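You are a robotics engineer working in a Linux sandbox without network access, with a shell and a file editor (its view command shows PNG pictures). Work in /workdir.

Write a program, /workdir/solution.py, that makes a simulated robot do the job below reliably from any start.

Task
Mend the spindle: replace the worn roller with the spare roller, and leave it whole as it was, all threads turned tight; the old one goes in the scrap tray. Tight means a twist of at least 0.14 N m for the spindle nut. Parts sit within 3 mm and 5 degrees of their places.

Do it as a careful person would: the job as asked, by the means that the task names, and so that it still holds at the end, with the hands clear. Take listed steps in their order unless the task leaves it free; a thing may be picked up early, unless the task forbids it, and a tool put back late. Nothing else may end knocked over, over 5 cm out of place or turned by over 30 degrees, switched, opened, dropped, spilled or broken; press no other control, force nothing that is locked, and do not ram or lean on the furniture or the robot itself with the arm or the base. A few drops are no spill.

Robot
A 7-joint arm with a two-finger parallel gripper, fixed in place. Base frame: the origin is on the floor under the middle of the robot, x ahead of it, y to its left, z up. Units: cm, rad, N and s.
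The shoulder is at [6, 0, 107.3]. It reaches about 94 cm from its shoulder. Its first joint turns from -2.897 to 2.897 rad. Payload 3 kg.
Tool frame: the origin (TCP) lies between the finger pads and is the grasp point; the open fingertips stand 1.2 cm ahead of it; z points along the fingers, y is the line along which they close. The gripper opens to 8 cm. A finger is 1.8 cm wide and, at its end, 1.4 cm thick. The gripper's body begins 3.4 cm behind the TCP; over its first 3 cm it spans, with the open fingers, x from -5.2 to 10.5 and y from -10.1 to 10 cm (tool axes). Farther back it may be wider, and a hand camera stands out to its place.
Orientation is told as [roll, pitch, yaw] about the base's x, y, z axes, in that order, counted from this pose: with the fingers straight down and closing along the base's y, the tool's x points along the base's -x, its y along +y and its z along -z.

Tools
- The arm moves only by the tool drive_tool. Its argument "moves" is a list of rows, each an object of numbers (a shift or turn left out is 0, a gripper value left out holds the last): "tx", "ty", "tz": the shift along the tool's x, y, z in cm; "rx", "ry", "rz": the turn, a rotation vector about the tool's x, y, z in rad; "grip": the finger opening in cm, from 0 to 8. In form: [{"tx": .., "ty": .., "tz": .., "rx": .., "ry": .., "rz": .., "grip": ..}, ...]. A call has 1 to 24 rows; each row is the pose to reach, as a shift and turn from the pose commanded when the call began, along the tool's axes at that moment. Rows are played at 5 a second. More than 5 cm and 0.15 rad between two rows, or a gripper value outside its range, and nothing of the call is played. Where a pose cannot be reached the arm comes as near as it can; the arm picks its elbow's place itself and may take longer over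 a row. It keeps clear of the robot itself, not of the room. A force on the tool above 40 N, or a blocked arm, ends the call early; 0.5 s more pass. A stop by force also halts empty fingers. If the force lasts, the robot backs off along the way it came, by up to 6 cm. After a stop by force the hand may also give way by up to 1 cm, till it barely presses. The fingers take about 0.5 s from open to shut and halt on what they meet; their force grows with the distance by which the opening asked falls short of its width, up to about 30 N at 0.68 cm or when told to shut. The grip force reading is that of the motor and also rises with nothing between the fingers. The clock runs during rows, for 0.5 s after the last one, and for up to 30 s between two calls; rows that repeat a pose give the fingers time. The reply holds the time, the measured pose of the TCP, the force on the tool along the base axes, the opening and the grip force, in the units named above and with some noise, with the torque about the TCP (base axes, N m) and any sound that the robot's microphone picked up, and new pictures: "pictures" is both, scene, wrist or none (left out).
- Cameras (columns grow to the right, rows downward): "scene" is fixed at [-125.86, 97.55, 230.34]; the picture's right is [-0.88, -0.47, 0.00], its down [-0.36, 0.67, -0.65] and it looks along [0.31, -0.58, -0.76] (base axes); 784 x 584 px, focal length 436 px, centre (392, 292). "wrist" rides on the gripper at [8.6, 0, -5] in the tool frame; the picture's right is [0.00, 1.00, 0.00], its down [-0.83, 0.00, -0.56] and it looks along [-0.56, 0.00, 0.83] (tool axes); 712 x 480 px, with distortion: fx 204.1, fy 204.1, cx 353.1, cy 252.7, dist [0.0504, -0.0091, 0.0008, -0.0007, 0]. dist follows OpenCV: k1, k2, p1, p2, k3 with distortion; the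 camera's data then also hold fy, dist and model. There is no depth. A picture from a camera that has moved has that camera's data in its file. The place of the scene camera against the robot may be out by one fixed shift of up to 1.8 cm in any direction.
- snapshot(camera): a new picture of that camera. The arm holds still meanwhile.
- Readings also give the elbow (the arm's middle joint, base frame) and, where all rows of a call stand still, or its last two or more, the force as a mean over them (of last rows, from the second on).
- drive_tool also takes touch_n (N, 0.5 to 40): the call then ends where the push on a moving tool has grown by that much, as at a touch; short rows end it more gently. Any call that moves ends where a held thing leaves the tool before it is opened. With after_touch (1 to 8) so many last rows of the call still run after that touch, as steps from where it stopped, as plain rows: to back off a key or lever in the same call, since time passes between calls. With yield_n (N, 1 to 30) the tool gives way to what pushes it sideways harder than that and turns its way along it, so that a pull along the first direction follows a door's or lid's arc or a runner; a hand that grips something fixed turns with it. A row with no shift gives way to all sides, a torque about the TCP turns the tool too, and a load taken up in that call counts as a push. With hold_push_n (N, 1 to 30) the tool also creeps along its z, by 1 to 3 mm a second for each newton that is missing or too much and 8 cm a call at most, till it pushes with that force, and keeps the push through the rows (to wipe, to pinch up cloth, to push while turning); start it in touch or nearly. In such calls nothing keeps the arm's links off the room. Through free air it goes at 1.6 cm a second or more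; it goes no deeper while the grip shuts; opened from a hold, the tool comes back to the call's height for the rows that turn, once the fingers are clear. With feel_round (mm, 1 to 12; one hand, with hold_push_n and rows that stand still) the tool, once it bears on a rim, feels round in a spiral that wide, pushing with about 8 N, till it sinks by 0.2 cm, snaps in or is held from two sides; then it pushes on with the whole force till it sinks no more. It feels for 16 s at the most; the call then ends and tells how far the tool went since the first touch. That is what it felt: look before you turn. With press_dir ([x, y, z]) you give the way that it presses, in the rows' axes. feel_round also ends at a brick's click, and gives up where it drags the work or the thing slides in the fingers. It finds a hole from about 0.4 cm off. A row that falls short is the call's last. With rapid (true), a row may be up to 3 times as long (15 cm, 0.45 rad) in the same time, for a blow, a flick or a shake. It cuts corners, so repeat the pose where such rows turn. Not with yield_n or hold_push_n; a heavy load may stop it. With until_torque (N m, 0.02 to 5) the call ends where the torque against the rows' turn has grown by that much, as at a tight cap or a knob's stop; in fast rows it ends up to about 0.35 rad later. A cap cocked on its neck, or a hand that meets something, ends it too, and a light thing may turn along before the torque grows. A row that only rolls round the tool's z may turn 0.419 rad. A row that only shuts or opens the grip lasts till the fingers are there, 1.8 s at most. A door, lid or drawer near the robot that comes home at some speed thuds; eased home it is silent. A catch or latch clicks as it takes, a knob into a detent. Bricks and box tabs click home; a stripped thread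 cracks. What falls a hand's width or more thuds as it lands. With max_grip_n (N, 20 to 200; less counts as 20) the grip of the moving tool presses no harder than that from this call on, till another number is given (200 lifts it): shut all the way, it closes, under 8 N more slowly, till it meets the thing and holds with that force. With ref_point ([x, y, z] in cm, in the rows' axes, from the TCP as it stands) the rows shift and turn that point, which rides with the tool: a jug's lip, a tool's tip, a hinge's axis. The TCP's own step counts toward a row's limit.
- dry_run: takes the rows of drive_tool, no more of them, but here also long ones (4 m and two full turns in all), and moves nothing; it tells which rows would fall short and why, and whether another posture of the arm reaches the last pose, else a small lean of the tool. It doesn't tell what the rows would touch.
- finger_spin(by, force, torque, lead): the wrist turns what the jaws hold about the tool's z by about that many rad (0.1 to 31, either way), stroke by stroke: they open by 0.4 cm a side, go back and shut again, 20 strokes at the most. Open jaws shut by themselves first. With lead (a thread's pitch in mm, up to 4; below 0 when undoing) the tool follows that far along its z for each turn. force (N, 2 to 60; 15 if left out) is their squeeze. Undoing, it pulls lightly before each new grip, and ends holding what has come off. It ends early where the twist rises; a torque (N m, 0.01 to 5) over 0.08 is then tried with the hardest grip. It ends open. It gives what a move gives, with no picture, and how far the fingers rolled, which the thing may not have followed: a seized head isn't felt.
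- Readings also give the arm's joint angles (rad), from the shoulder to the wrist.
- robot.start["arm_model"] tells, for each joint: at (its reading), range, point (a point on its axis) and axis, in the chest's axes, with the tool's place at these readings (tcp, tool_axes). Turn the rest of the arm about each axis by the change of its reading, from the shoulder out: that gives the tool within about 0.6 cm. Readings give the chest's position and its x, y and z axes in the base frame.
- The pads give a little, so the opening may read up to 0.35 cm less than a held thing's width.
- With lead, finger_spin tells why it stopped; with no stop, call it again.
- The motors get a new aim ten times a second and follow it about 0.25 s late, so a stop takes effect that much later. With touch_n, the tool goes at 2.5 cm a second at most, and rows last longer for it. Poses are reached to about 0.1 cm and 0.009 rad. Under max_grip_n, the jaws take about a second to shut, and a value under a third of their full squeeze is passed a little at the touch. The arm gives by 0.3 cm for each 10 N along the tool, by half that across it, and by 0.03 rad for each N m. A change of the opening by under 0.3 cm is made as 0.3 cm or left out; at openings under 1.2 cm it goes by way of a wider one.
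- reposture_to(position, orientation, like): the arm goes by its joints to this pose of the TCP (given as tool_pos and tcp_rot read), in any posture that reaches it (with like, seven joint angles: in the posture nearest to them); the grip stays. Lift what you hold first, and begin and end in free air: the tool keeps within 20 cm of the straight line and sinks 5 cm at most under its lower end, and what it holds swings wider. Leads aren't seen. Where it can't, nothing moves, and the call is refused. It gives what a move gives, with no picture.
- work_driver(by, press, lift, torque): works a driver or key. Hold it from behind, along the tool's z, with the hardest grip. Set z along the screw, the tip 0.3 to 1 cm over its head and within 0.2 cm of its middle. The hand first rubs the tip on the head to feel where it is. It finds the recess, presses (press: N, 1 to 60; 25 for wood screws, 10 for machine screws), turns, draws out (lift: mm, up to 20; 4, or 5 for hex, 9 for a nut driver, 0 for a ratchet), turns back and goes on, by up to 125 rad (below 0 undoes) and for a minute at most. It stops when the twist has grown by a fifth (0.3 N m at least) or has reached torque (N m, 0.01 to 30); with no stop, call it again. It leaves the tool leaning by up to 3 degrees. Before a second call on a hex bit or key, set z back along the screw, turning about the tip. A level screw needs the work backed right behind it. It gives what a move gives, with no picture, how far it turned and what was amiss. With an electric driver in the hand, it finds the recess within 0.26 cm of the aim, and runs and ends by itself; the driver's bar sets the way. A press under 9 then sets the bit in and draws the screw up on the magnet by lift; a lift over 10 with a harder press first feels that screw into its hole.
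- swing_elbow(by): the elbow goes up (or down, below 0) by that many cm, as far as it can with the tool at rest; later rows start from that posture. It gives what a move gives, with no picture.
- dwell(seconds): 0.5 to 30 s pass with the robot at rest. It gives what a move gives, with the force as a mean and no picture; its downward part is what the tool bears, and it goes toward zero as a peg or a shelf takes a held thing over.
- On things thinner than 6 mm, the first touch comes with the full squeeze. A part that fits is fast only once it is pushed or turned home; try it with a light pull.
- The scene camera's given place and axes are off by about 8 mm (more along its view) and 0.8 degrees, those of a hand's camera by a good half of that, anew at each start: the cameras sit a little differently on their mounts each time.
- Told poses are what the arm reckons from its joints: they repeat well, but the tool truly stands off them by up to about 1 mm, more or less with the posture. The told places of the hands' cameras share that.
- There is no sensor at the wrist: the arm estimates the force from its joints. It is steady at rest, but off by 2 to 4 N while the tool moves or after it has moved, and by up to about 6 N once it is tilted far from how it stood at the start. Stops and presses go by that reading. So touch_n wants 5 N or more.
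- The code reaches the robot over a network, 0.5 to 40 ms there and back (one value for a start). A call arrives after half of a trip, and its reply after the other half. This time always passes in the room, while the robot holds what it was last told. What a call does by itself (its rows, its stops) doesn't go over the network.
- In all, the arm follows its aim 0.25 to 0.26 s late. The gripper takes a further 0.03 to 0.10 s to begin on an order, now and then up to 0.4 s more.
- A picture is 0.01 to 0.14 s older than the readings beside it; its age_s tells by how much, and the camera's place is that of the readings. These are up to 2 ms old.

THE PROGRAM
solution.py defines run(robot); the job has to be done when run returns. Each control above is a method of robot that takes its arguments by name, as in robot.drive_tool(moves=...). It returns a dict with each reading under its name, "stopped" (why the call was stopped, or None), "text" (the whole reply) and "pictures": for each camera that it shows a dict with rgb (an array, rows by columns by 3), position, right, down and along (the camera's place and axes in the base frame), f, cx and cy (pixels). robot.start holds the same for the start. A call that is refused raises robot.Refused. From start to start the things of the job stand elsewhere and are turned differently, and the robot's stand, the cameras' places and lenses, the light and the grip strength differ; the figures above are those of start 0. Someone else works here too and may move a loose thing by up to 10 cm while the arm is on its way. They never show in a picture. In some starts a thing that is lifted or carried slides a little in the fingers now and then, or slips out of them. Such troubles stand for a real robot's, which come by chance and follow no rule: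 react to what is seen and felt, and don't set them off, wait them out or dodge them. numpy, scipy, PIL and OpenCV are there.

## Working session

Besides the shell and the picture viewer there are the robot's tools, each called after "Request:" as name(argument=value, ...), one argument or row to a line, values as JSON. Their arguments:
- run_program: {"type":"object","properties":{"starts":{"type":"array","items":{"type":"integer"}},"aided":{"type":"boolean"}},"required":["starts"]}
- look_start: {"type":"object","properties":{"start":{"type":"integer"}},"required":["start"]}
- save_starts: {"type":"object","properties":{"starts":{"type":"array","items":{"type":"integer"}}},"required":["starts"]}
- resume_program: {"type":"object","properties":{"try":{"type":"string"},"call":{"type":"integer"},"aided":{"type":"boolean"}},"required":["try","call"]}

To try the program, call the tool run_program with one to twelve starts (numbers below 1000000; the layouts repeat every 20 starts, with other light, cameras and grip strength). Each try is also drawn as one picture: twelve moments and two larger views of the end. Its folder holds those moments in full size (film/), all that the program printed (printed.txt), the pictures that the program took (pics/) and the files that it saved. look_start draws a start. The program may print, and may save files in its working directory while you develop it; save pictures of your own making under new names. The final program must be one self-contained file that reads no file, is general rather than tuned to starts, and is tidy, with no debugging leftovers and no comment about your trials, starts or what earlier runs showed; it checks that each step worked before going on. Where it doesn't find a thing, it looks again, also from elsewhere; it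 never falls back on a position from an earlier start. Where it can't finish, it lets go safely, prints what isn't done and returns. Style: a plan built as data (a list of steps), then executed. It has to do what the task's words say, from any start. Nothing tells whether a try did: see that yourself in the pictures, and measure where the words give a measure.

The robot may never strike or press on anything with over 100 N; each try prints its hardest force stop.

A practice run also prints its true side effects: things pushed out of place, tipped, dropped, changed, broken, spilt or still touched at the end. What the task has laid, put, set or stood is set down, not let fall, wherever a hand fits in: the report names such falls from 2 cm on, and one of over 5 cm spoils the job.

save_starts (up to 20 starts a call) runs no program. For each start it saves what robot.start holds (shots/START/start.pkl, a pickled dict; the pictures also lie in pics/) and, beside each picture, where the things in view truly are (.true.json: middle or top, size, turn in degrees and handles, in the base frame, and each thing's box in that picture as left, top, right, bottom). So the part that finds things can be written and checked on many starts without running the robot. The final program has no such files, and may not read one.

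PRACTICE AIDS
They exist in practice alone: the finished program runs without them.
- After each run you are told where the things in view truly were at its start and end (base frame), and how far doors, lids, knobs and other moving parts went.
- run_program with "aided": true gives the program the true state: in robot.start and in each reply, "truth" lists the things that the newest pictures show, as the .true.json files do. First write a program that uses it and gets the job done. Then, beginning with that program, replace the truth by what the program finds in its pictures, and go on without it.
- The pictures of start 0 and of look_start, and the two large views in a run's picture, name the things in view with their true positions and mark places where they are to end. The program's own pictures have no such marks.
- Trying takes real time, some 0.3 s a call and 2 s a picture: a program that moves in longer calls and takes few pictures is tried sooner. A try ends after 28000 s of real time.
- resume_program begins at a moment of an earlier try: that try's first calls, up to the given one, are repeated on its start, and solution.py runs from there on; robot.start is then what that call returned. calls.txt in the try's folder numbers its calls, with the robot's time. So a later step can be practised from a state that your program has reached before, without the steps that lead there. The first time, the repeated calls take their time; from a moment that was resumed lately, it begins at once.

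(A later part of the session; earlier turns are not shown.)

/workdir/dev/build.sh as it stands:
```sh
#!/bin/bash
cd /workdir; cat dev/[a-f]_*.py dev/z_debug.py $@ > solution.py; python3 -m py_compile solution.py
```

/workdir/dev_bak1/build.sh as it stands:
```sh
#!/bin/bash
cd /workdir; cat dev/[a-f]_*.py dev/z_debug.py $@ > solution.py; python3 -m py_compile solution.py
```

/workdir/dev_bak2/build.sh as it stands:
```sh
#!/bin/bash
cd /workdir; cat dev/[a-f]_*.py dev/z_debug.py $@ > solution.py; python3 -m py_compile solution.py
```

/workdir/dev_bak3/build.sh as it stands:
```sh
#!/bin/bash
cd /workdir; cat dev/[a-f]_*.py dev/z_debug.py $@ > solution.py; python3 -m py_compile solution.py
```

```bash
cd /workdir; sed -n 361,700p dev/f_job.py
```

```text
    def grips_lying(self, name):
        """Grips across a lying part, to tilt it upright, and on its ends, to get it out of a tight spot."""
        place, shape, middle = self.scene.parts[name], SHAPES[name], self.scene.middle(name)
        along = np.arctan2(place.axis[1], place.axis[0])
        lies = [place] if shape.neck else [place, place.flipped(shape)]
        for tilt, heading, depth in grid([TILTS[0], -0.2, 0.0, 0.4, SLANT], [along, along + np.pi], [1.75, 2.2]):
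            cost, back = 10 * (depth - 1.75) + abs(tilt), max(depth - shape.radius, 0.0)
            rot = attitude(heading, tilt)
            for lie in lies:
                wanted = tilt + np.arctan2(lie.axis @ compass(heading), lie.axis[2])
                hold = Hold(lie, np.clip(wanted, *TILTS), 2 * shape.radius)
                yield cost + 10 * abs(wanted - hold.tilt), middle - back * rot[:, 2], rot, hold
            if abs(place.axis[2]) < 0.3:
                rot = attitude(heading + np.pi / 2, tilt)
                yield cost + 13, middle - back * rot[:, 2], rot, Hold(place, tilt, shape.height - shape.neck / 2)

    def pick(self, name):
        """Takes a part from the bench, after a look from high up and one from close by."""
        arm, scene = self.arm, self.scene
        self.travel(*self.choose(name, self.grips(name))[:2], grip=opening_for(name))
        self.refresh(self.look())
        pos, rot, _ = self.choose(name, self.grips(name))
        scene.parts[name] = replace(scene.parts[name], heading=heading_of(rot))
        self.approach(name, pos + (1.2 + max(SHAPES[name].height, 2.5 * (not scene.parts[name].upright))) * UP, rot)
        if self.confirm(name):
            pos, rot, hold = self.choose(name, self.grips(name))
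            self.approach(name, pos + 0.4 * UP, rot)
            arm.settle(pos, rot)
            self.close_on(name, hold)
            self.rise()

    # Letting go

    def release(self, place):
        name, self.held = self.held, None
        self.scene.parts[name] = place
        self.arm.fingers(opening_for(name))

    def standoff(self, rot):
        """From a spot on the floor to the tool, when the held part or else a fingertip is about to touch it."""
        grip, shape = self.scene.parts[self.held], SHAPES[self.held]
        axis = rot @ grip.axis
        offset = shape.resting_height(axis) * UP - axis * shape.height / 2 - rot @ grip.foot
        lowest = (offset + rot @ FINGERTIP)[2] - 0.9 * abs(rot[2, 0])
        return offset + max(0.15 - lowest, 0.0) * UP

    def set_down(self, pos, rot):
        """Lowers the held part until it touches, lets go, and looks how it rests there."""
        arm, scene, name = self.arm, self.scene, self.held
        self.descend(pos + 1.8 * UP, rot, step=2.0)
        if not arm.set_height(pos[2] - 1.0, step=0.15, touch=TOUCH):
            self.blocked.append((pos, rot))
            raise Trouble("there is nothing to set the part on")
        note('set down', self.held, arm.pos - pos, arm.reply['wrist_force'])
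        spot = scene.floor(arm.pos + arm.rot @ scene.middle(name))
        askew = (rot @ scene.parts[name].axis)[2] < 0.98
        self.release(Place(scene.site_at(spot), spot, UP, heading_of(rot), askew))
        arm.set_height(arm.pos[2] + 1.2 + SHAPES[name].height + 1.5 * askew, step=1.5)
        if self.confirm(name):
            scene.parts[name] = replace(scene.parts[name], fell=False)

    def park(self):
        """Sets the held part on a free spot of the bench, after a look whether that is still free."""
        name, scene, tried = self.held, self.scene, None
        ways = [(cost, self.standoff(rot), rot) for cost, rot in self.attitudes(scene.base, self.hold.tilt)]
        for _ in range(4):
            pos, rot = self.choose(name, [(cost + more, spot + offset, rot)
                                          for cost, spot in scene.parking(name) for more, offset, rot in ways])
            if tried is not None and apart(pos, tried) < 0.01:
                break
            self.travel(pos, rot)
            self.refresh(self.look())
            tried = pos
        self.set_down(pos, rot)

    def scrap(self):
        """Sets the held part in the tray, with a look at the tray from high up and one from closer by."""
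        scene, name = self.scene, self.held
        for height in (None, 16, 9, 9):
            pos, rot = self.choose(name, [
                (cost + apart(shift, 0 * UP), scene.floor(scene.tray + shift) + self.standoff(rot), rot)
                for cost, rot in self.attitudes(scene.tray, 0.8 * self.hold.tilt)
                for shift in grid([-1.5, 0, 1.5], [-1.5, 0, 1.5], [0])])
            carrying = attitude(heading_of(rot), self.hold.tilt)
            self.approach(name, level(pos, pos[2] + height if height else self.cruise_height(carrying)), carrying)
            view, before = self.look(), scene.tray
            if not scene.spot_tray([view], before, 14):
                self.blocked.append((pos, rot))
                raise Trouble("the tray is not to be seen")
            if height == 9 and apart(before, scene.tray) < 0.8:
                return self.set_down(pos, rot)
        raise Trouble("the tray does not stay in its place")

    # Work at the shaft

    def over_shaft(self, height, shift=0.0):
        """The tool's place that has the held part's foot on the shaft's axis, at a height from the top."""
        return self.scene.top + height * UP + shift - self.arm.aim_rot @ self.scene.parts[self.held].foot

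    def foot_height(self):
        return (self.arm.pos + self.arm.rot @ self.scene.parts[self.held].foot - self.scene.top)[2]

    def peck(self, rot, shift, start, end, step):
        """Lowers the held part beside the shaft's axis; gives the shift it had and the height of a touch."""
        arm = self.arm
        if self.foot_height() < start - 0.1:
            arm.set_height(self.over_shaft(start)[2])
        above = self.scene.top + start * UP - rot @ self.scene.parts[self.held].foot
        arm.settle(above + shift, rot, within=0.025)
        shift = (arm.pos - above) * [1, 1, 0]
        touched = arm.set_height(above[2] + end - start, step=step, touch=TOUCH)
        note('peck', self.held, shift, touched, self.foot_height(), arm.reply['wrist_force'], arm.joints[2])
        return shift, self.foot_height() if touched else None

    def thread_on(self, rot):
        """Feels the held part over the shaft's end and past its shoulder."""
        guess, start = Guess(), SHAFT_END + 0.9
        for _ in range(14):
            shift, height = self.peck(rot, guess.best(), start, SHAFT_SHOULDER - 0.7, 0.15)
            if height is None:
                return
            guess.missed(shift, *((0.15, np.inf) if height > SHAFT_END - 0.4 else (0.055, 0.25)))
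            start = height + 0.3
        raise Trouble(f"the {self.held} does not go onto the shaft")

    def fit(self):
        """Slides the held part down the shaft onto its seat; the nut is screwed on."""
        arm, name = self.arm, self.held
        rot = attitude(self.heading, self.hold.tilt)
        self.travel(self.scene.top - rot @ self.scene.parts[name].foot, rot)
        if name == "nut":
            return self.screw_on(rot)
        self.thread_on(rot)
        seat = self.over_shaft(SEATS[name])[2]
        if self.foot_height() > SEATS[name] + 0.9:
            arm.set_height(seat + 0.8, step=0.5, touch=BUMP)
        arm.set_height(seat - 0.6, step=0.15, touch=TOUCH)
        note('seated', name, self.foot_height() - SEATS[name], arm.reply['wrist_force'])
        if self.foot_height() > SEATS[name] + 1.0:
            raise Trouble(f"the {name} sticks on the shaft")
        self.release(Place("spindle", self.scene.seat(name), UP))
        self.seen_on_spindle(name)

    def nut_on_thread(self):
        """Whether the held nut stays put under a light pull."""
        arm, low = self.arm, self.arm.pos[2]
        arm.set_height(low + 0.7, step=0.1, touch=12.0)
        stays = arm.pos[2] < low + 0.3
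        note('pull', stays, arm.pos[2] - low, arm.reply['wrist_force'])
        if stays:
            arm.set_height(low)
        return stays

    def spin(self, by, **limits):
        """One run of the wrist on the nut; gives why it stopped and how far the fingers rolled."""
        arm, scene = self.arm, self.scene
        arm.settle(*self.spindle_grip("nut"))
        arm.call("finger_spin", by=float(by), lead=np.copysign(PITCH, by), force=30.0, **limits)
        rolled = abs(arm.reply.get("fingers rolled", 0.0))
        height = scene.parts["nut"].foot[2] - scene.top[2] - np.sign(by) * rolled * PITCH / (20 * np.pi)
        scene.parts["nut"] = Place("spindle", scene.top + np.clip(height, SEATS["nut"], NUT_CAUGHT) * UP, UP)
        note('spin', by, rolled, height, arm.pos - scene.top, arm.reply['stopped'])
        return arm.reply["stopped"] or "", rolled

    def unscrew(self):
        """Spins the nut up its thread until a light pull takes it along."""
        arm, scene = self.arm, self.scene
        self.nut_tight = False
        for by in (20, 20, 14) + (4,) * 15:
            place = scene.parts["nut"]
            self.close_on("nut", Hold(place, 0.0, 2 * SHAPES["nut"].radius))
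            if not self.nut_on_thread():
                return
            self.release(place)
            if "come off" in self.spin(-by)[0]:
                foot = arm.pos - (FINGERTIP[2] + GRIPS["nut"][1]) * UP
                scene.parts["nut"] = Place("spindle", foot, UP)
            else:
                arm.settle(*self.spindle_grip("nut"))
        raise Trouble("the nut does not come off")

    def first_turn(self):
        """Turns the nut onto the thread without letting go of it."""
        arm = self.arm
        axis = arm.pos + arm.rot @ self.scene.parts["nut"].foot
        pos, rot = arm.pos - 0.12 * UP, arm.rot
        path = [(axis + turn(-UP * angle) @ (pos - axis) - UP * angle * PITCH / (20 * np.pi),
                 turn(-UP * angle) @ rot) for angle in np.arange(33) * 0.13]
        arm.play(path[:17])
        arm.play(path[17:])
        note('first turn', self.foot_height(), arm.reply['wrist_force'], arm.reply['wrist_torque'], arm.joints)

    def start_nut(self, rot):
        """Feels for the place where the nut sinks below the shaft's flat end, and starts it there."""
        guess = Guess()
        _, flat = self.peck(rot, 0.45 * rot[:, 1], SHAFT_END + 0.9, SHAFT_END - 0.9, 0.1)
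        for _ in range(10 if flat is not None else 0):
            shift, height = self.peck(rot, guess.best(), flat + 0.25, flat - 0.9, 0.1)
            if height is None:
                break
            flat = max(flat, height)
            if height < flat - 0.16:
                self.first_turn()
                if self.nut_on_thread():
                    return
            guess.missed(shift, *((0.07, 0.22) if height < flat - 0.06 else (0.14, np.inf)))
        raise Trouble("the nut does not catch the thread")

    def screw_on(self, rot):
        """Screws the nut down until the twist is there at once, and feels whether it is as low as it was."""
        scene = self.scene
        self.start_nut(rot)
        self.release(Place("spindle", scene.top + NUT_CAUGHT * UP, UP))
        for _ in range(8):
            stopped, rolled = self.spin(20, torque=TIGHT)
            if "nothing" in stopped:
                scene.parts["nut"] = replace(scene.parts["nut"], site="lost")
                raise Trouble("the nut left the shaft")
            if "twist" in stopped and rolled < 1.0:
                self.nut_tight = abs(self.feel_nut() - self.nut_height) < 0.2
                break
        if not self.nut_tight:
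            raise Trouble("the nut does not pull tight on its seat")

    # The steps of the plan

    def settled(self, name):
        place = self.scene.parts[name]
        if place.site == "spindle":
            return self.nut_tight if name == "nut" else \
                not place.fell and place.foot[2] < self.scene.seat(name)[2] + 0.3
        return not place.fell if place.site == "tray" else place.upright

    def advance(self, name, site):
        """Takes a part one stage nearer to a site."""
        now = self.scene.parts[name].site
        if now == "lost":
            self.search(name)
        elif now == "spindle":
            self.take_off(name)
        elif now != "hand":
            self.pick(name)
        elif site == "bench" or not self.hold.proper:
            self.park()
        elif site == "tray":
            self.scrap()
        else:
            self.fit()

    def bring(self, name, site):
        """Brings a part to a site from wherever it is, and again if it gets lost on the way."""
        scene, troubles = self.scene, []
        self.shunned, self.blocked = [], []
        for _ in range(40):
            place = scene.parts[name]
            if place.site == site and self.settled(name):
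                return
            try:
                self.advance(name, site)
            except Slipped:
                note('SLIP', name, self.arm.pos)
                self.release(Place("lost", self.arm.pos + self.arm.rot @ scene.parts[name].foot, UP, fell=True))
            except Trouble as trouble:
                note('TROUBLE', name, trouble)
                place = scene.parts[name]
                if isinstance(trouble, NoRoom) and place.site == site == "tray":
                    return
                if isinstance(trouble, NoRoom) and place.site != "hand":
                    self.shunned.append(place.foot)
                    scene.parts[name] = replace(place, site="lost")
                troubles.append(str(trouble))
                if troubles.count(str(trouble)) > 3:
                    raise
                if self.held:
                    self.hold = replace(self.hold, proper=False)
                self.rise()
        raise Trouble(f"the {name} did not get to the {site}")

    def check_tray(self):
        """Looks whether the worn roller is still in the tray, and puts it back if not."""
        scene, name = self.scene, "worn roller"
        view = next(self.vantages(scene.tray), None)
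        if view is not None and scene.spot_tray([view], scene.tray, 14):
            score, place = scene.refit(name, view, 1.2)
            note('tray check', score, scene.past_tray(place.foot))
            scene.parts[name] = replace(place, site=scene.site_at(place.foot) if score > 0.7 * SEEN else "lost")
            if scene.parts[name].site == "lost":
                self.search(name)
        if scene.parts[name].site != "tray":
            self.bring(name, "tray")

    def withdraw(self):
        self.rise()
        self.arm.set_height(self.scene.top[2] + 12)

    def let_go(self):
        """Frees the hand after a step has failed."""
        if self.scene is None:
            return
        for action in (lambda: self.held and self.bring(self.held, "bench"),
                       lambda: self.held and self.arm.set_height(self.scene.base[2], step=0.5, touch=TOUCH),
                       lambda: self.held and self.release(self.hold.place),
                       self.withdraw):
            with suppress(Trouble, self.robot.Refused):
                action()


PLAN = [
    ("survey the bench", Job.survey, ()),
    ("find the tray and the spare roller", Job.find_things, ()),
    ("unscrew the nut", Job.bring, ("nut", "bench")),
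    ("take off the bush", Job.bring, ("bush", "bench")),
    ("take off the collar", Job.bring, ("collar", "bench")),
    ("take off the upper roller", Job.bring, ("upper roller", "bench")),
    ("take off the spacer", Job.bring, ("spacer", "bench")),
    ("put the worn roller in the tray", Job.bring, ("worn roller", "tray")),
    ("fit the spare roller", Job.bring, ("spare roller", "spindle")),
    ("put back the spacer", Job.bring, ("spacer", "spindle")),
    ("put back the upper roller", Job.bring, ("upper roller", "spindle")),
    ("put back the collar", Job.bring, ("collar", "spindle")),
    ("put back the bush", Job.bring, ("bush", "spindle")),
    ("screw the nut tight", Job.bring, ("nut", "spindle")),
    ("check the tray", Job.check_tray, ()),
    ("take the hand away", Job.withdraw, ()),
]


def run(robot):
    job = Job(robot)
    for index, (words, action, arguments) in enumerate(PLAN):
        try:
            action(job, *arguments)
        except (Trouble, robot.Refused) as trouble:
            job.let_go()
            print(f"Stopped: {trouble}. Not done:", "; ".join(step[0] for step in PLAN[index:]))
            return
    print("The spindle is mended.")
```

```bash
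cd /workdir; cp -r dev dev_bak4; dev/build.sh; wc -l solution.py
```

```text
1532 solution.py
```

Request:
run_program(
  starts=[101,102,103,104,105,106,107,108,109,110],
)

```text
start 101: the program ran to its end; ended at 891 s after 338 calls; force stops 0; side effects: none; picture: runs/021_start101/film.png
truly, at the start (base frame, cm): rubber roller middle [14.3, 56.7, 79.3], turned -45.0 degrees; spare roller middle [33.4, 38.1, 75.7], turned 23.0 degrees; rubber roller middle [14.3, 56.7, 88.5], turned -45.0 degrees; steel collar middle [14.3, 56.7, 90.7], turned -45.0 degrees; bronze bush middle [14.3, 56.7, 91.8], turned -45.0 degrees; spindle nut middle [14.3, 56.7, 93.1], turned -45.0 degrees; worn roller middle [14.3, 56.7, 83.9], turned -45.0 degrees; scrap tray top [3.7, 67.3, 74.4], turned -45.0 degrees
truly, at the end (base frame, cm): rubber roller middle [14.3, 56.7, 79.3], turned -45.0 degrees; spare roller middle [14.3, 56.7, 83.9], turned 49.0 degrees; nylon spacer middle [14.3, 56.7, 86.2], turned -46.0 degrees; rubber roller middle [14.3, 56.7, 88.5], turned -45.0 degrees; steel collar middle [14.3, 56.7, 90.7], turned -48.0 degrees; bronze bush middle [14.3, 56.7, 91.8], turned -46.0 degrees; spindle nut middle [14.3, 56.7, 93.1], turned -67.0 degrees; worn roller middle [3.3, 67.2, 76.1], turned -35.0 degrees; scrap tray top [3.7, 67.3, 74.4], turned -45.0 degrees; scrap tray middle [3.7, 67.3, 75.5], turned -45.0 degrees
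truly, parts that move: brown mailer left inner wall turns from 90 (shut) to 0 (open) degrees: 0 at the start, 0 to 0 on the way, 0 at the end; brown mailer left wall top turns from 90 (shut) to 0 (open) degrees: 0 at the start, 0 to 0 on the way, 0 at the end; brown mailer left outer wall turns from 90 (shut) to 0 (open) degrees: -0 at the start, -0 to -0 on the way, -0 at the end; brown mailer left back ear turns from 90 (shut) to 0 (open) degrees: 0 at the start, 0 to 0 on the way, 0 at the end; brown mailer left front ear turns from 90 (shut) to 0 (open) degrees: -0 at the start, -0 to -0 on the way, -0 at the end
The spindle is mended.

start 102: the program ran to its end; ended at 937 s after 347 calls; force stops 0; side effects: none; picture: runs/021_start102/film.png
truly, at the start (base frame, cm): rubber roller middle [0.0, 70.2, 79.3], turned 0.0 degrees; spare roller middle [10.5, 75.7, 75.7], turned 52.0 degrees; rubber roller middle [0.0, 70.2, 88.5], turned 0.0 degrees; worn roller middle [0.0, 70.2, 83.9], turned 0.0 degrees; scrap tray top [-0.9, 59.4, 74.4], turned -162.0 degrees; jotter middle [34.5, 59.7, 74.8], turned 3.0 degrees
truly, at the end (base frame, cm): rubber roller middle [0.0, 70.2, 79.3], turned 0.0 degrees; spare roller middle [0.0, 70.2, 83.9], turned -82.0 degrees; rubber roller middle [0.0, 70.2, 88.5], turned -1.0 degrees; steel collar middle [0.0, 70.2, 90.7], turned 0.0 degrees; bronze bush middle [0.0, 70.2, 91.8], turned 11.0 degrees; spindle nut middle [0.0, 70.2, 93.1], turned -12.0 degrees; worn roller middle [-1.2, 59.5, 76.1], turned -10.0 degrees; scrap tray top [-0.9, 59.4, 74.4], turned -162.0 degrees; scrap tray middle [-0.9, 59.4, 75.5], turned -162.0 degrees
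truly, parts that move: brown mailer left inner wall turns from 90 (shut) to 0 (open) degrees: 0 at the start, 0 to 0 on the way, 0 at the end; brown mailer left wall top turns from 90 (shut) to 0 (open) degrees: 0 at the start, 0 to 0 on the way, 0 at the end; brown mailer left outer wall turns from 90 (shut) to 0 (open) degrees: -0 at the start, -0 to -0 on the way, -0 at the end; brown mailer left front ear turns from 90 (shut) to 0 (open) degrees: -0 at the start, -0 to -0 on the way, -0 at the end; brown mailer left back ear turns from 90 (shut) to 0 (open) degrees: 0 at the start, 0 to 0 on the way, 0 at the end
The spindle is mended.

start 103: the program ran to its end; ended at 916 s after 363 calls; force stops 0; side effects: none; picture: runs/021_start103/film.png
truly, at the start (base frame, cm): rubber roller middle [63.8, 35.5, 79.3], turned -45.0 degrees; nylon spacer middle [63.8, 35.5, 81.6], turned -45.0 degrees; spare roller middle [54.4, 42.9, 75.7], turned -141.0 degrees; nylon spacer middle [63.8, 35.5, 86.2], turned -45.0 degrees; rubber roller middle [63.8, 35.5, 88.5], turned -45.0 degrees; steel collar middle [63.8, 35.5, 90.7], turned -45.0 degrees; bronze bush middle [63.8, 35.5, 91.8], turned -45.0 degrees; spindle nut middle [63.8, 35.5, 93.1], turned -45.0 degrees; worn roller middle [63.8, 35.5, 83.9], turned -45.0 degrees; scrap tray top [78.1, 26.9, 74.4], turned -145.0 degrees
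truly, at the end (base frame, cm): rubber roller middle [63.8, 35.5, 79.3], turned -45.0 degrees; spare roller middle [63.8, 35.5, 83.9], turned -149.0 degrees; rubber roller middle [63.8, 35.5, 88.5], turned -45.0 degrees; steel collar middle [63.8, 35.5, 90.7], turned -45.0 degrees; bronze bush middle [63.7, 35.5, 91.8], turned -52.0 degrees; spindle nut middle [63.8, 35.5, 93.1], turned -45.0 degrees; worn roller middle [77.7, 27.0, 76.1], turned -22.0 degrees; scrap tray top [78.1, 26.9, 74.4], turned -145.0 degrees; scrap tray middle [78.1, 26.9, 75.5], turned -145.0 degrees; leaflet middle [93.9, 47.3, 87.3], turned -44.0 degrees; diary middle [89.1, 12.0, 74.8], turned -47.0 degrees; planner middle [97.4, 20.4, 74.8], turned -41.0 degrees; jotter middle [80.8, 3.7, 74.8], turned -42.0 degrees
truly, parts that move: brown mailer left inner wall turns from 90 (shut) to 0 (open) degrees: 0 at the start, 0 to 0 on the way, 0 at the end; brown mailer left outer wall turns from 90 (shut) to 0 (open) degrees: -0 at the start, -0 to -0 on the way, -0 at the end; brown mailer left front ear turns from 90 (shut) to 0 (open) degrees: -0 at the start, -0 to -0 on the way, -0 at the end; brown mailer left wall top turns from 90 (shut) to 0 (open) degrees: 0 at the start, 0 to 0 on the way, 0 at the end; brown mailer left back ear turns from 90 (shut) to 0 (open) degrees: 0 at the start, 0 to 0 on the way, 0 at the end; brown mailer left lid wing turns from 90 (shut) to 0 (open) degrees: 0 at the start, 0 to 0 on the way, 0 at the end
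The spindle is mended.

start 104: the program ran to its end; ended at 961 s after 362 calls; force stops 0; side effects: none; picture: runs/021_start104/film.png
truly, at the start (base frame, cm): rubber roller middle [63.8, 42.6, 79.3], turned -45.0 degrees; spare roller middle [68.0, 49.4, 75.7], turned 29.0 degrees; rubber roller middle [63.8, 42.6, 88.5], turned -45.0 degrees; steel collar middle [63.8, 42.6, 90.7], turned -45.0 degrees; bronze bush middle [63.8, 42.6, 91.8], turned -45.0 degrees; spindle nut middle [63.8, 42.6, 93.1], turned -45.0 degrees; worn roller middle [63.8, 42.6, 83.9], turned -45.0 degrees; scrap tray top [53.2, 53.2, 74.4], turned -45.0 degrees
truly, at the end (base frame, cm): rubber roller middle [63.8, 42.6, 79.3], turned -45.0 degrees; spare roller middle [63.8, 42.6, 83.9], turned 44.0 degrees; rubber roller middle [63.8, 42.6, 88.5], turned -45.0 degrees; steel collar middle [63.7, 42.6, 90.7], turned -44.0 degrees; bronze bush middle [63.8, 42.5, 91.8], turned -46.0 degrees; spindle nut middle [63.8, 42.6, 93.1], turned -16.0 degrees; worn roller middle [52.8, 53.0, 76.1], turned -21.0 degrees; scrap tray top [53.2, 53.2, 74.4], turned -45.0 degrees; scrap tray middle [53.2, 53.2, 75.5], turned -45.0 degrees
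truly, parts that move: brown mailer left inner wall turns from 90 (shut) to 0 (open) degrees: 0 at the start, 0 to 0 on the way, 0 at the end; brown mailer left wall top turns from 90 (shut) to 0 (open) degrees: 0 at the start, 0 to 0 on the way, 0 at the end; brown mailer left outer wall turns from 90 (shut) to 0 (open) degrees: -0 at the start, -0 to -0 on the way, -0 at the end; brown mailer left front ear turns from 90 (shut) to 0 (open) degrees: -0 at the start, -0 to -0 on the way, -0 at the end
The spindle is mended.

start 105: the program ran to its end; ended at 935 s after 353 calls; force stops 0; side effects: none; picture: runs/021_start105/film.png
truly, at the start (base frame, cm): rubber roller middle [35.5, 63.8, 79.3], turned -45.0 degrees; spare roller middle [46.4, 53.9, 75.7], turned -108.0 degrees; rubber roller middle [35.5, 63.8, 88.5], turned -45.0 degrees; steel collar middle [35.5, 63.8, 90.7], turned -45.0 degrees; bronze bush middle [35.5, 63.8, 91.8], turned -45.0 degrees; spindle nut middle [35.5, 63.8, 93.1], turned -45.0 degrees; worn roller middle [35.5, 63.8, 83.9], turned -45.0 degrees; scrap tray top [24.9, 74.4, 74.4], turned -45.0 degrees
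truly, at the end (base frame, cm): rubber roller middle [35.5, 63.8, 79.3], turned -45.0 degrees; spare roller middle [35.5, 63.8, 83.9], turned 86.0 degrees; rubber roller middle [35.5, 63.8, 88.5], turned -43.0 degrees; steel collar middle [35.5, 63.8, 90.7], turned -45.0 degrees; bronze bush middle [35.5, 63.8, 91.8], turned -45.0 degrees; spindle nut middle [35.5, 63.8, 93.1], turned 135.0 degrees; worn roller middle [24.5, 74.4, 76.1], turned -34.0 degrees; scrap tray top [24.9, 74.5, 74.4], turned -45.0 degrees; scrap tray middle [24.9, 74.5, 75.5], turned -45.0 degrees
truly, parts that move: brown mailer left inner wall turns from 90 (shut) to 0 (open) degrees: 0 at the start, 0 to 0 on the way, 0 at the end; brown mailer left outer wall turns from 90 (shut) to 0 (open) degrees: -0 at the start, -0 to -0 on the way, -0 at the end; brown mailer left front ear turns from 90 (shut) to 0 (open) degrees: -0 at the start, -0 to -0 on the way, -0 at the end; brown mailer left back ear turns from 90 (shut) to 0 (open) degrees: 0 at the start, 0 to 0 on the way, 0 at the end; brown mailer left wall top turns from 90 (shut) to 0 (open) degrees: 0 at the start, 0 to 0 on the way, 0 at the end
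The spindle is mended.

start 106: the program ran to its end; ended at 922 s after 370 calls; force stops 0; side effects: none; picture: runs/021_start106/film.png
truly, at the start (base frame, cm): rubber roller middle [20.0, 70.2, 79.3], turned 0.0 degrees; nylon spacer middle [20.0, 70.2, 81.6], turned 0.0 degrees; spare roller middle [9.0, 71.4, 75.7], turned -105.0 degrees; nylon spacer middle [20.0, 70.2, 86.2], turned 0.0 degrees; rubber roller middle [20.0, 70.2, 88.5], turned 0.0 degrees; steel collar middle [20.0, 70.2, 90.7], turned 0.0 degrees; bronze bush middle [20.0, 70.2, 91.8], turned 0.0 degrees; spindle nut middle [20.0, 70.2, 93.1], turned 0.0 degrees; worn roller middle [20.0, 70.2, 83.9], turned 0.0 degrees; scrap tray top [36.7, 72.5, 74.4], turned 154.0 degrees
truly, at the end (base frame, cm): rubber roller middle [20.0, 70.2, 79.3], turned 0.0 degrees; spare roller middle [20.1, 70.2, 83.9], turned -114.0 degrees; rubber roller middle [20.0, 70.2, 88.5], turned 1.0 degrees; steel collar middle [20.0, 70.2, 90.7], turned 1.0 degrees; bronze bush middle [20.0, 70.2, 91.8], turned -4.0 degrees; spindle nut middle [20.0, 70.2, 93.1], turned -4.0 degrees; worn roller middle [36.4, 72.4, 76.1], turned 23.0 degrees; scrap tray top [36.7, 72.5, 74.4], turned 154.0 degrees; scrap tray middle [36.7, 72.5, 75.5], turned 154.0 degrees; leaflet middle [33.9, 102.6, 87.3], turned 9.0 degrees; diary middle [54.5, 71.5, 74.8], turned -2.0 degrees; jotter middle [54.5, 59.7, 74.8], turned 3.0 degrees; planner middle [54.5, 83.3, 74.8], turned 4.0 degrees
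truly, parts that move: brown mailer left inner wall turns from 90 (shut) to 0 (open) degrees: 0 at the start, 0 to 0 on the way, 0 at the end; brown mailer left wall top turns from 90 (shut) to 0 (open) degrees: 0 at the start, 0 to 0 on the way, 0 at the end; brown mailer left outer wall turns from 90 (shut) to 0 (open) degrees: -0 at the start, -0 to -0 on the way, -0 at the end; brown mailer left front ear turns from 90 (shut) to 0 (open) degrees: -0 at the start, -0 to -0 on the way, -0 at the end; brown mailer left back ear turns from 90 (shut) to 0 (open) degrees: 0 at the start, 0 to 0 on the way, 0 at the end; brown mailer left lid wing turns from 90 (shut) to 0 (open) degrees: 0 at the start, 0 to 0 on the way, 0 at the end
The spindle is mended.

start 107: the program ran to its end; ended at 940 s after 338 calls; force stops 0; side effects: none; picture: runs/021_start107/film.png
truly, at the start (base frame, cm): rubber roller middle [53.2, -60.2, 79.3], turned -135.0 degrees; spare roller middle [45.8, -55.4, 75.7], turned -160.0 degrees; nylon spacer middle [53.2, -60.2, 86.2], turned -135.0 degrees; rubber roller middle [53.2, -60.2, 88.5], turned -135.0 degrees; steel collar middle [53.2, -60.2, 90.7], turned -135.0 degrees; bronze bush middle [53.2, -60.2, 91.8], turned -135.0 degrees; spindle nut middle [53.2, -60.2, 93.1], turned -135.0 degrees; worn roller middle [53.2, -60.2, 83.9], turned -135.0 degrees; scrap tray top [63.8, -49.6, 74.4], turned -135.0 degrees
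truly, at the end (base frame, cm): rubber roller middle [53.2, -60.3, 79.3], turned -135.0 degrees; spare roller middle [53.2, -60.2, 83.9], turned -163.0 degrees; rubber roller middle [53.2, -60.2, 88.5], turned -135.0 degrees; steel collar middle [53.2, -60.2, 90.7], turned -135.0 degrees; bronze bush middle [53.2, -60.2, 91.8], turned -135.0 degrees; spindle nut middle [53.2, -60.2, 93.1], turned -149.0 degrees; worn roller middle [63.7, -49.4, 76.1], turned -105.0 degrees; scrap tray top [63.8, -49.7, 74.4], turned -135.0 degrees; scrap tray middle [63.8, -49.7, 75.5], turned -135.0 degrees
truly, parts that move: brown mailer left inner wall turns from 90 (shut) to 0 (open) degrees: 0 at the start, 0 to 0 on the way, 0 at the end; brown mailer left wall top turns from 90 (shut) to 0 (open) degrees: 0 at the start, 0 to 0 on the way, 0 at the end; brown mailer left outer wall turns from 90 (shut) to 0 (open) degrees: -0 at the start, -0 to -0 on the way, -0 at the end; brown mailer left front ear turns from 90 (shut) to 0 (open) degrees: -0 at the start, -0 to -0 on the way, -0 at the end; brown mailer left back ear turns from 90 (shut) to 0 (open) degrees: 0 at the start, 0 to 0 on the way, 0 at the end
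The spindle is mended.

start 108: the program ran to its end; ended at 937 s after 365 calls; force stops 0; side effects: none; picture: runs/021_start108/film.png
truly, at the start (base frame, cm): rubber roller middle [49.6, -56.7, 79.3], turned -135.0 degrees; spare roller middle [25.6, -57.7, 75.7], turned -150.0 degrees; rubber roller middle [49.6, -56.7, 88.5], turned -135.0 degrees; steel collar middle [49.6, -56.7, 90.7], turned -135.0 degrees; bronze bush middle [49.6, -56.7, 91.8], turned -135.0 degrees; spindle nut middle [49.6, -56.7, 93.1], turned -135.0 degrees; worn roller middle [49.6, -56.7, 83.9], turned -135.0 degrees; scrap tray top [60.2, -46.1, 74.4], turned -135.0 degrees
truly, at the end (base frame, cm): rubber roller middle [49.6, -56.7, 79.3], turned -135.0 degrees; spare roller middle [49.7, -56.7, 83.9], turned -142.0 degrees; rubber roller middle [49.7, -56.7, 88.5], turned -103.0 degrees; steel collar middle [49.7, -56.7, 90.7], turned -136.0 degrees; bronze bush middle [49.6, -56.7, 91.8], turned -135.0 degrees; spindle nut middle [49.6, -56.7, 93.1], turned -75.0 degrees; worn roller middle [60.2, -45.7, 76.1], turned -111.0 degrees; scrap tray top [60.3, -46.1, 74.4], turned -135.0 degrees; scrap tray middle [60.3, -46.1, 75.5], turned -135.0 degrees
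truly, parts that move: brown mailer left inner wall turns from 90 (shut) to 0 (open) degrees: 0 at the start, 0 to 0 on the way, 0 at the end; brown mailer left wall top turns from 90 (shut) to 0 (open) degrees: 0 at the start, 0 to 0 on the way, 0 at the end; brown mailer left outer wall turns from 90 (shut) to 0 (open) degrees: -0 at the start, -0 to -0 on the way, -0 at the end; brown mailer left front ear turns from 90 (shut) to 0 (open) degrees: -0 at the start, -0 to -0 on the way, -0 at the end; brown mailer left back ear turns from 90 (shut) to 0 (open) degrees: 0 at the start, 0 to 0 on the way, 0 at the end
The spindle is mended.

start 109: the program ran to its end; ended at 966 s after 330 calls; force stops 0; side effects: none; picture: runs/021_start109/film.png
truly, at the start (base frame, cm): rubber roller middle [20.0, 70.2, 79.3], turned 0.0 degrees; spare roller middle [10.7, 70.9, 75.7], turned -131.0 degrees; rubber roller middle [20.0, 70.2, 88.5], turned 0.0 degrees; spindle nut middle [20.0, 70.2, 93.1], turned 0.0 degrees; worn roller middle [20.0, 70.2, 83.9], turned 0.0 degrees; scrap tray top [21.8, 59.9, 74.4], turned -88.0 degrees
truly, at the end (base frame, cm): rubber roller middle [20.0, 70.2, 79.3], turned 0.0 degrees; spare roller middle [20.0, 70.2, 83.9], turned -138.0 degrees; rubber roller middle [20.1, 70.2, 88.5], turned 2.0 degrees; steel collar middle [20.0, 70.2, 90.7], turned 0.0 degrees; bronze bush middle [20.0, 70.2, 91.8], turned -2.0 degrees; spindle nut middle [20.0, 70.2, 93.1], turned -165.0 degrees; worn roller middle [21.4, 59.7, 76.1], turned 8.0 degrees; scrap tray top [21.8, 59.9, 74.4], turned -88.0 degrees; scrap tray middle [21.8, 59.9, 75.5], turned -88.0 degrees
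truly, parts that move: brown mailer left inner wall turns from 90 (shut) to 0 (open) degrees: 0 at the start, 0 to 0 on the way, 0 at the end; brown mailer left wall top turns from 90 (shut) to 0 (open) degrees: 0 at the start, 0 to 0 on the way, 0 at the end; brown mailer left outer wall turns from 90 (shut) to 0 (open) degrees: -0 at the start, -0 to -0 on the way, -0 at the end; brown mailer left front ear turns from 90 (shut) to 0 (open) degrees: -0 at the start, -0 to -0 on the way, -0 at the end; brown mailer left back ear turns from 90 (shut) to 0 (open) degrees: 0 at the start, 0 to 0 on the way, 0 at the end
The spindle is mended.

start 110: the program ran to its end; ended at 893 s after 337 calls; force stops 0; side effects: none; picture: runs/021_start110/film.png
truly, at the start (base frame, cm): rubber roller middle [35.5, 56.7, 79.3], turned -45.0 degrees; spare roller middle [50.1, 44.9, 75.7], turned 6.0 degrees; rubber roller middle [35.5, 56.7, 88.5], turned -45.0 degrees; steel collar middle [35.5, 56.7, 90.7], turned -45.0 degrees; bronze bush middle [35.5, 56.7, 91.8], turned -45.0 degrees; spindle nut middle [35.5, 56.7, 93.1], turned -45.0 degrees; worn roller middle [35.5, 56.7, 83.9], turned -45.0 degrees; scrap tray top [24.9, 67.3, 74.4], turned -45.0 degrees
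truly, at the end (base frame, cm): rubber roller middle [35.5, 56.7, 79.3], turned -45.0 degrees; spare roller middle [35.5, 56.7, 83.9], turned 17.0 degrees; rubber roller middle [35.5, 56.8, 88.5], turned -44.0 degrees; steel collar middle [35.5, 56.7, 90.7], turned -45.0 degrees; bronze bush middle [35.5, 56.7, 91.8], turned -45.0 degrees; spindle nut middle [35.5, 56.7, 93.1], turned -26.0 degrees; worn roller middle [24.6, 67.3, 76.1], turned -33.0 degrees; scrap tray top [24.9, 67.3, 74.4], turned -45.0 degrees; scrap tray middle [24.9, 67.3, 75.5], turned -45.0 degrees
truly, parts that move: brown mailer left inner wall turns from 90 (shut) to 0 (open) degrees: 0 at the start, 0 to 0 on the way, 0 at the end; brown mailer left outer wall turns from 90 (shut) to 0 (open) degrees: -0 at the start, -0 to -0 on the way, -0 at the end; brown mailer left front ear turns from 90 (shut) to 0 (open) degrees: -0 at the start, -0 to -0 on the way, -0 at the end; brown mailer left back ear turns from 90 (shut) to 0 (open) degrees: 0 at the start, 0 to 0 on the way, 0 at the end; brown mailer left wall top turns from 90 (shut) to 0 (open) degrees: 0 at the start, 0 to 0 on the way, 0 at the end
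The spindle is mended.
```

```bash
cd /workdir; for d in runs/021_*; do echo == $d; grep "TROUBLE\|SLIP\|search\|missing\|EVENT" $d/notes.txt | grep -v "finger_spin" | cut -c1-200; done; grep -h "spin " runs/021_start101/notes.txt | cut -c1-260; cat runs/021_start101/printed.txt
```

```text
== runs/021_start101
== runs/021_start102
c274 p49 t677 search bush 0.592 [19.17 66.33 73.97] [0.00 0.00 1.00]
== runs/021_start103
c176 p37 t482 search spare roller 0.616 [48.88 43.73 74.05] [0.00 0.00 1.00]
== runs/021_start104
c314 p56 t729 search nut 0.539 [59.45 31.46 73.89] [0.00 0.00 1.00]
== runs/021_start105
== runs/021_start106
== runs/021_start107
== runs/021_start108
c235 p41 t597 EVENT drive_tool stopped in row 8: the held thing left the tool; the commanded pose is now the measured one [45.10 -41.97 86.06] []
c235 p41 t597 SLIP upper roller [45.10 -41.97 86.06]
c245 p44 t606 search upper roller 0.718 [44.56 -41.70 74.12] [0.00 0.00 1.00]
== runs/021_start109
== runs/021_start110
c47 p13 t134 spin -20 13.806 -1.175 [-0.02 0.05 0.32] None
c57 p13 t216 spin -20 17.453 -0.828 [-0.02 -0.02 0.75] None
c66 p13 t258 EVENT finger_spin it has come off its thread and is still held [14.27 56.74 95.10] []
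c66 p13 t258 spin -14 8.029 -0.668 [-0.03 0.03 1.25] it has come off its thread and is still held
c322 p49 t797 spin 20 19.548 -1.109 [-0.06 -0.01 0.34] None
c326 p49 t862 EVENT finger_spin the twist at the wrist rose to the torque asked for [14.26 56.72 93.96] []
c326 p49 t862 spin 20 13.771 -1.383 [-0.04 0.01 0.11] the twist at the wrist rose to the torque asked for
c328 p49 t876 EVENT finger_spin the twist at the wrist rose to the torque asked for [14.25 56.70 93.95] []
c328 p49 t876 spin 20 0.035 -1.384 [-0.05 -0.01 0.10] the twist at the wrist rose to the torque asked for
The spindle is mended.
```

View /workdir/runs/021_start109/film.png

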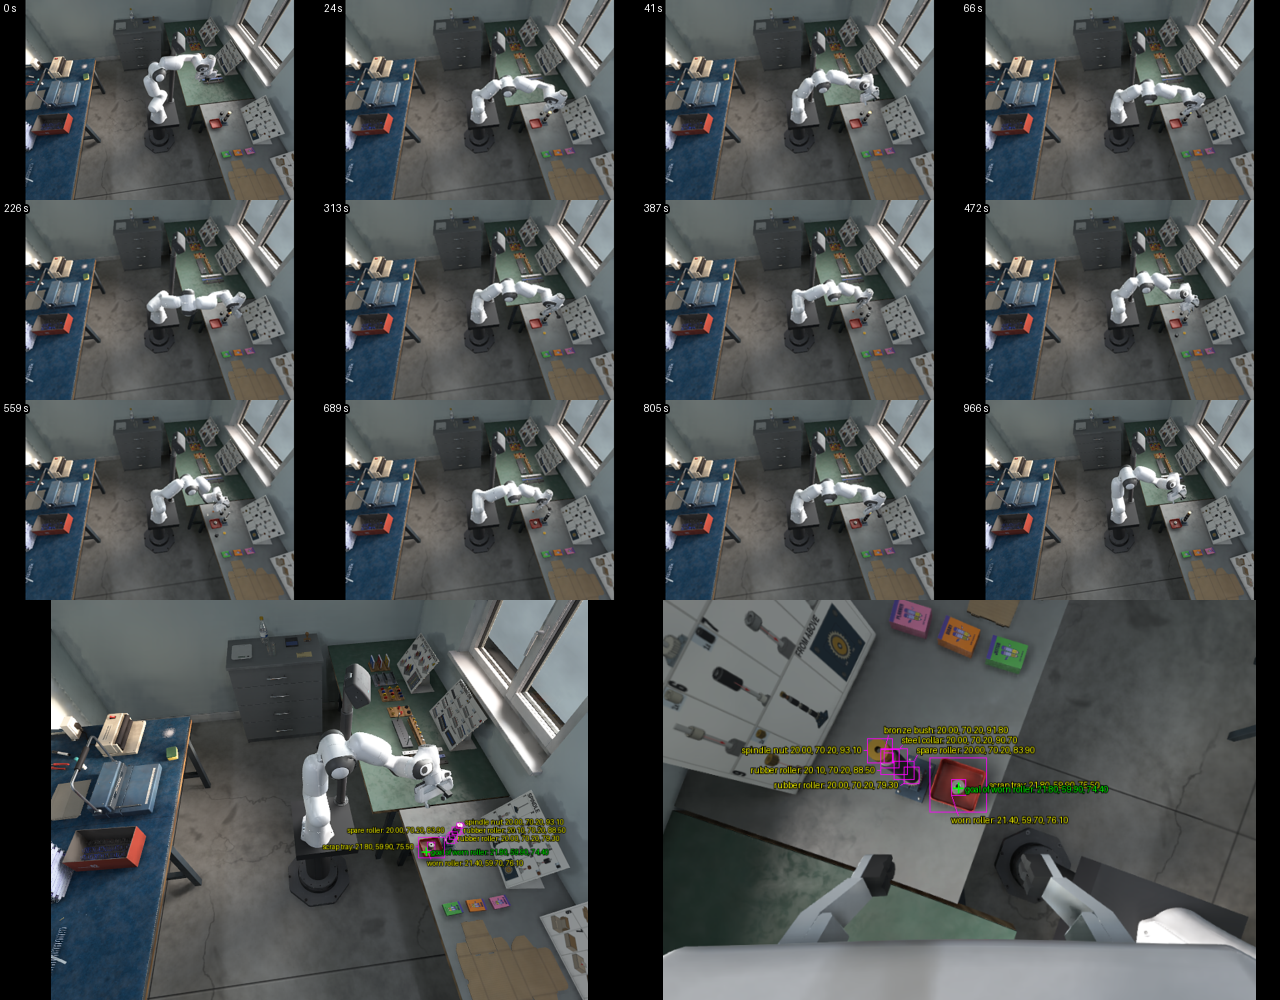

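```bash
cd /workdir; cp solution.py /workdir/sol_021.py; dev/build.sh dev/h_tumble.py
```

```text
(no output)
```

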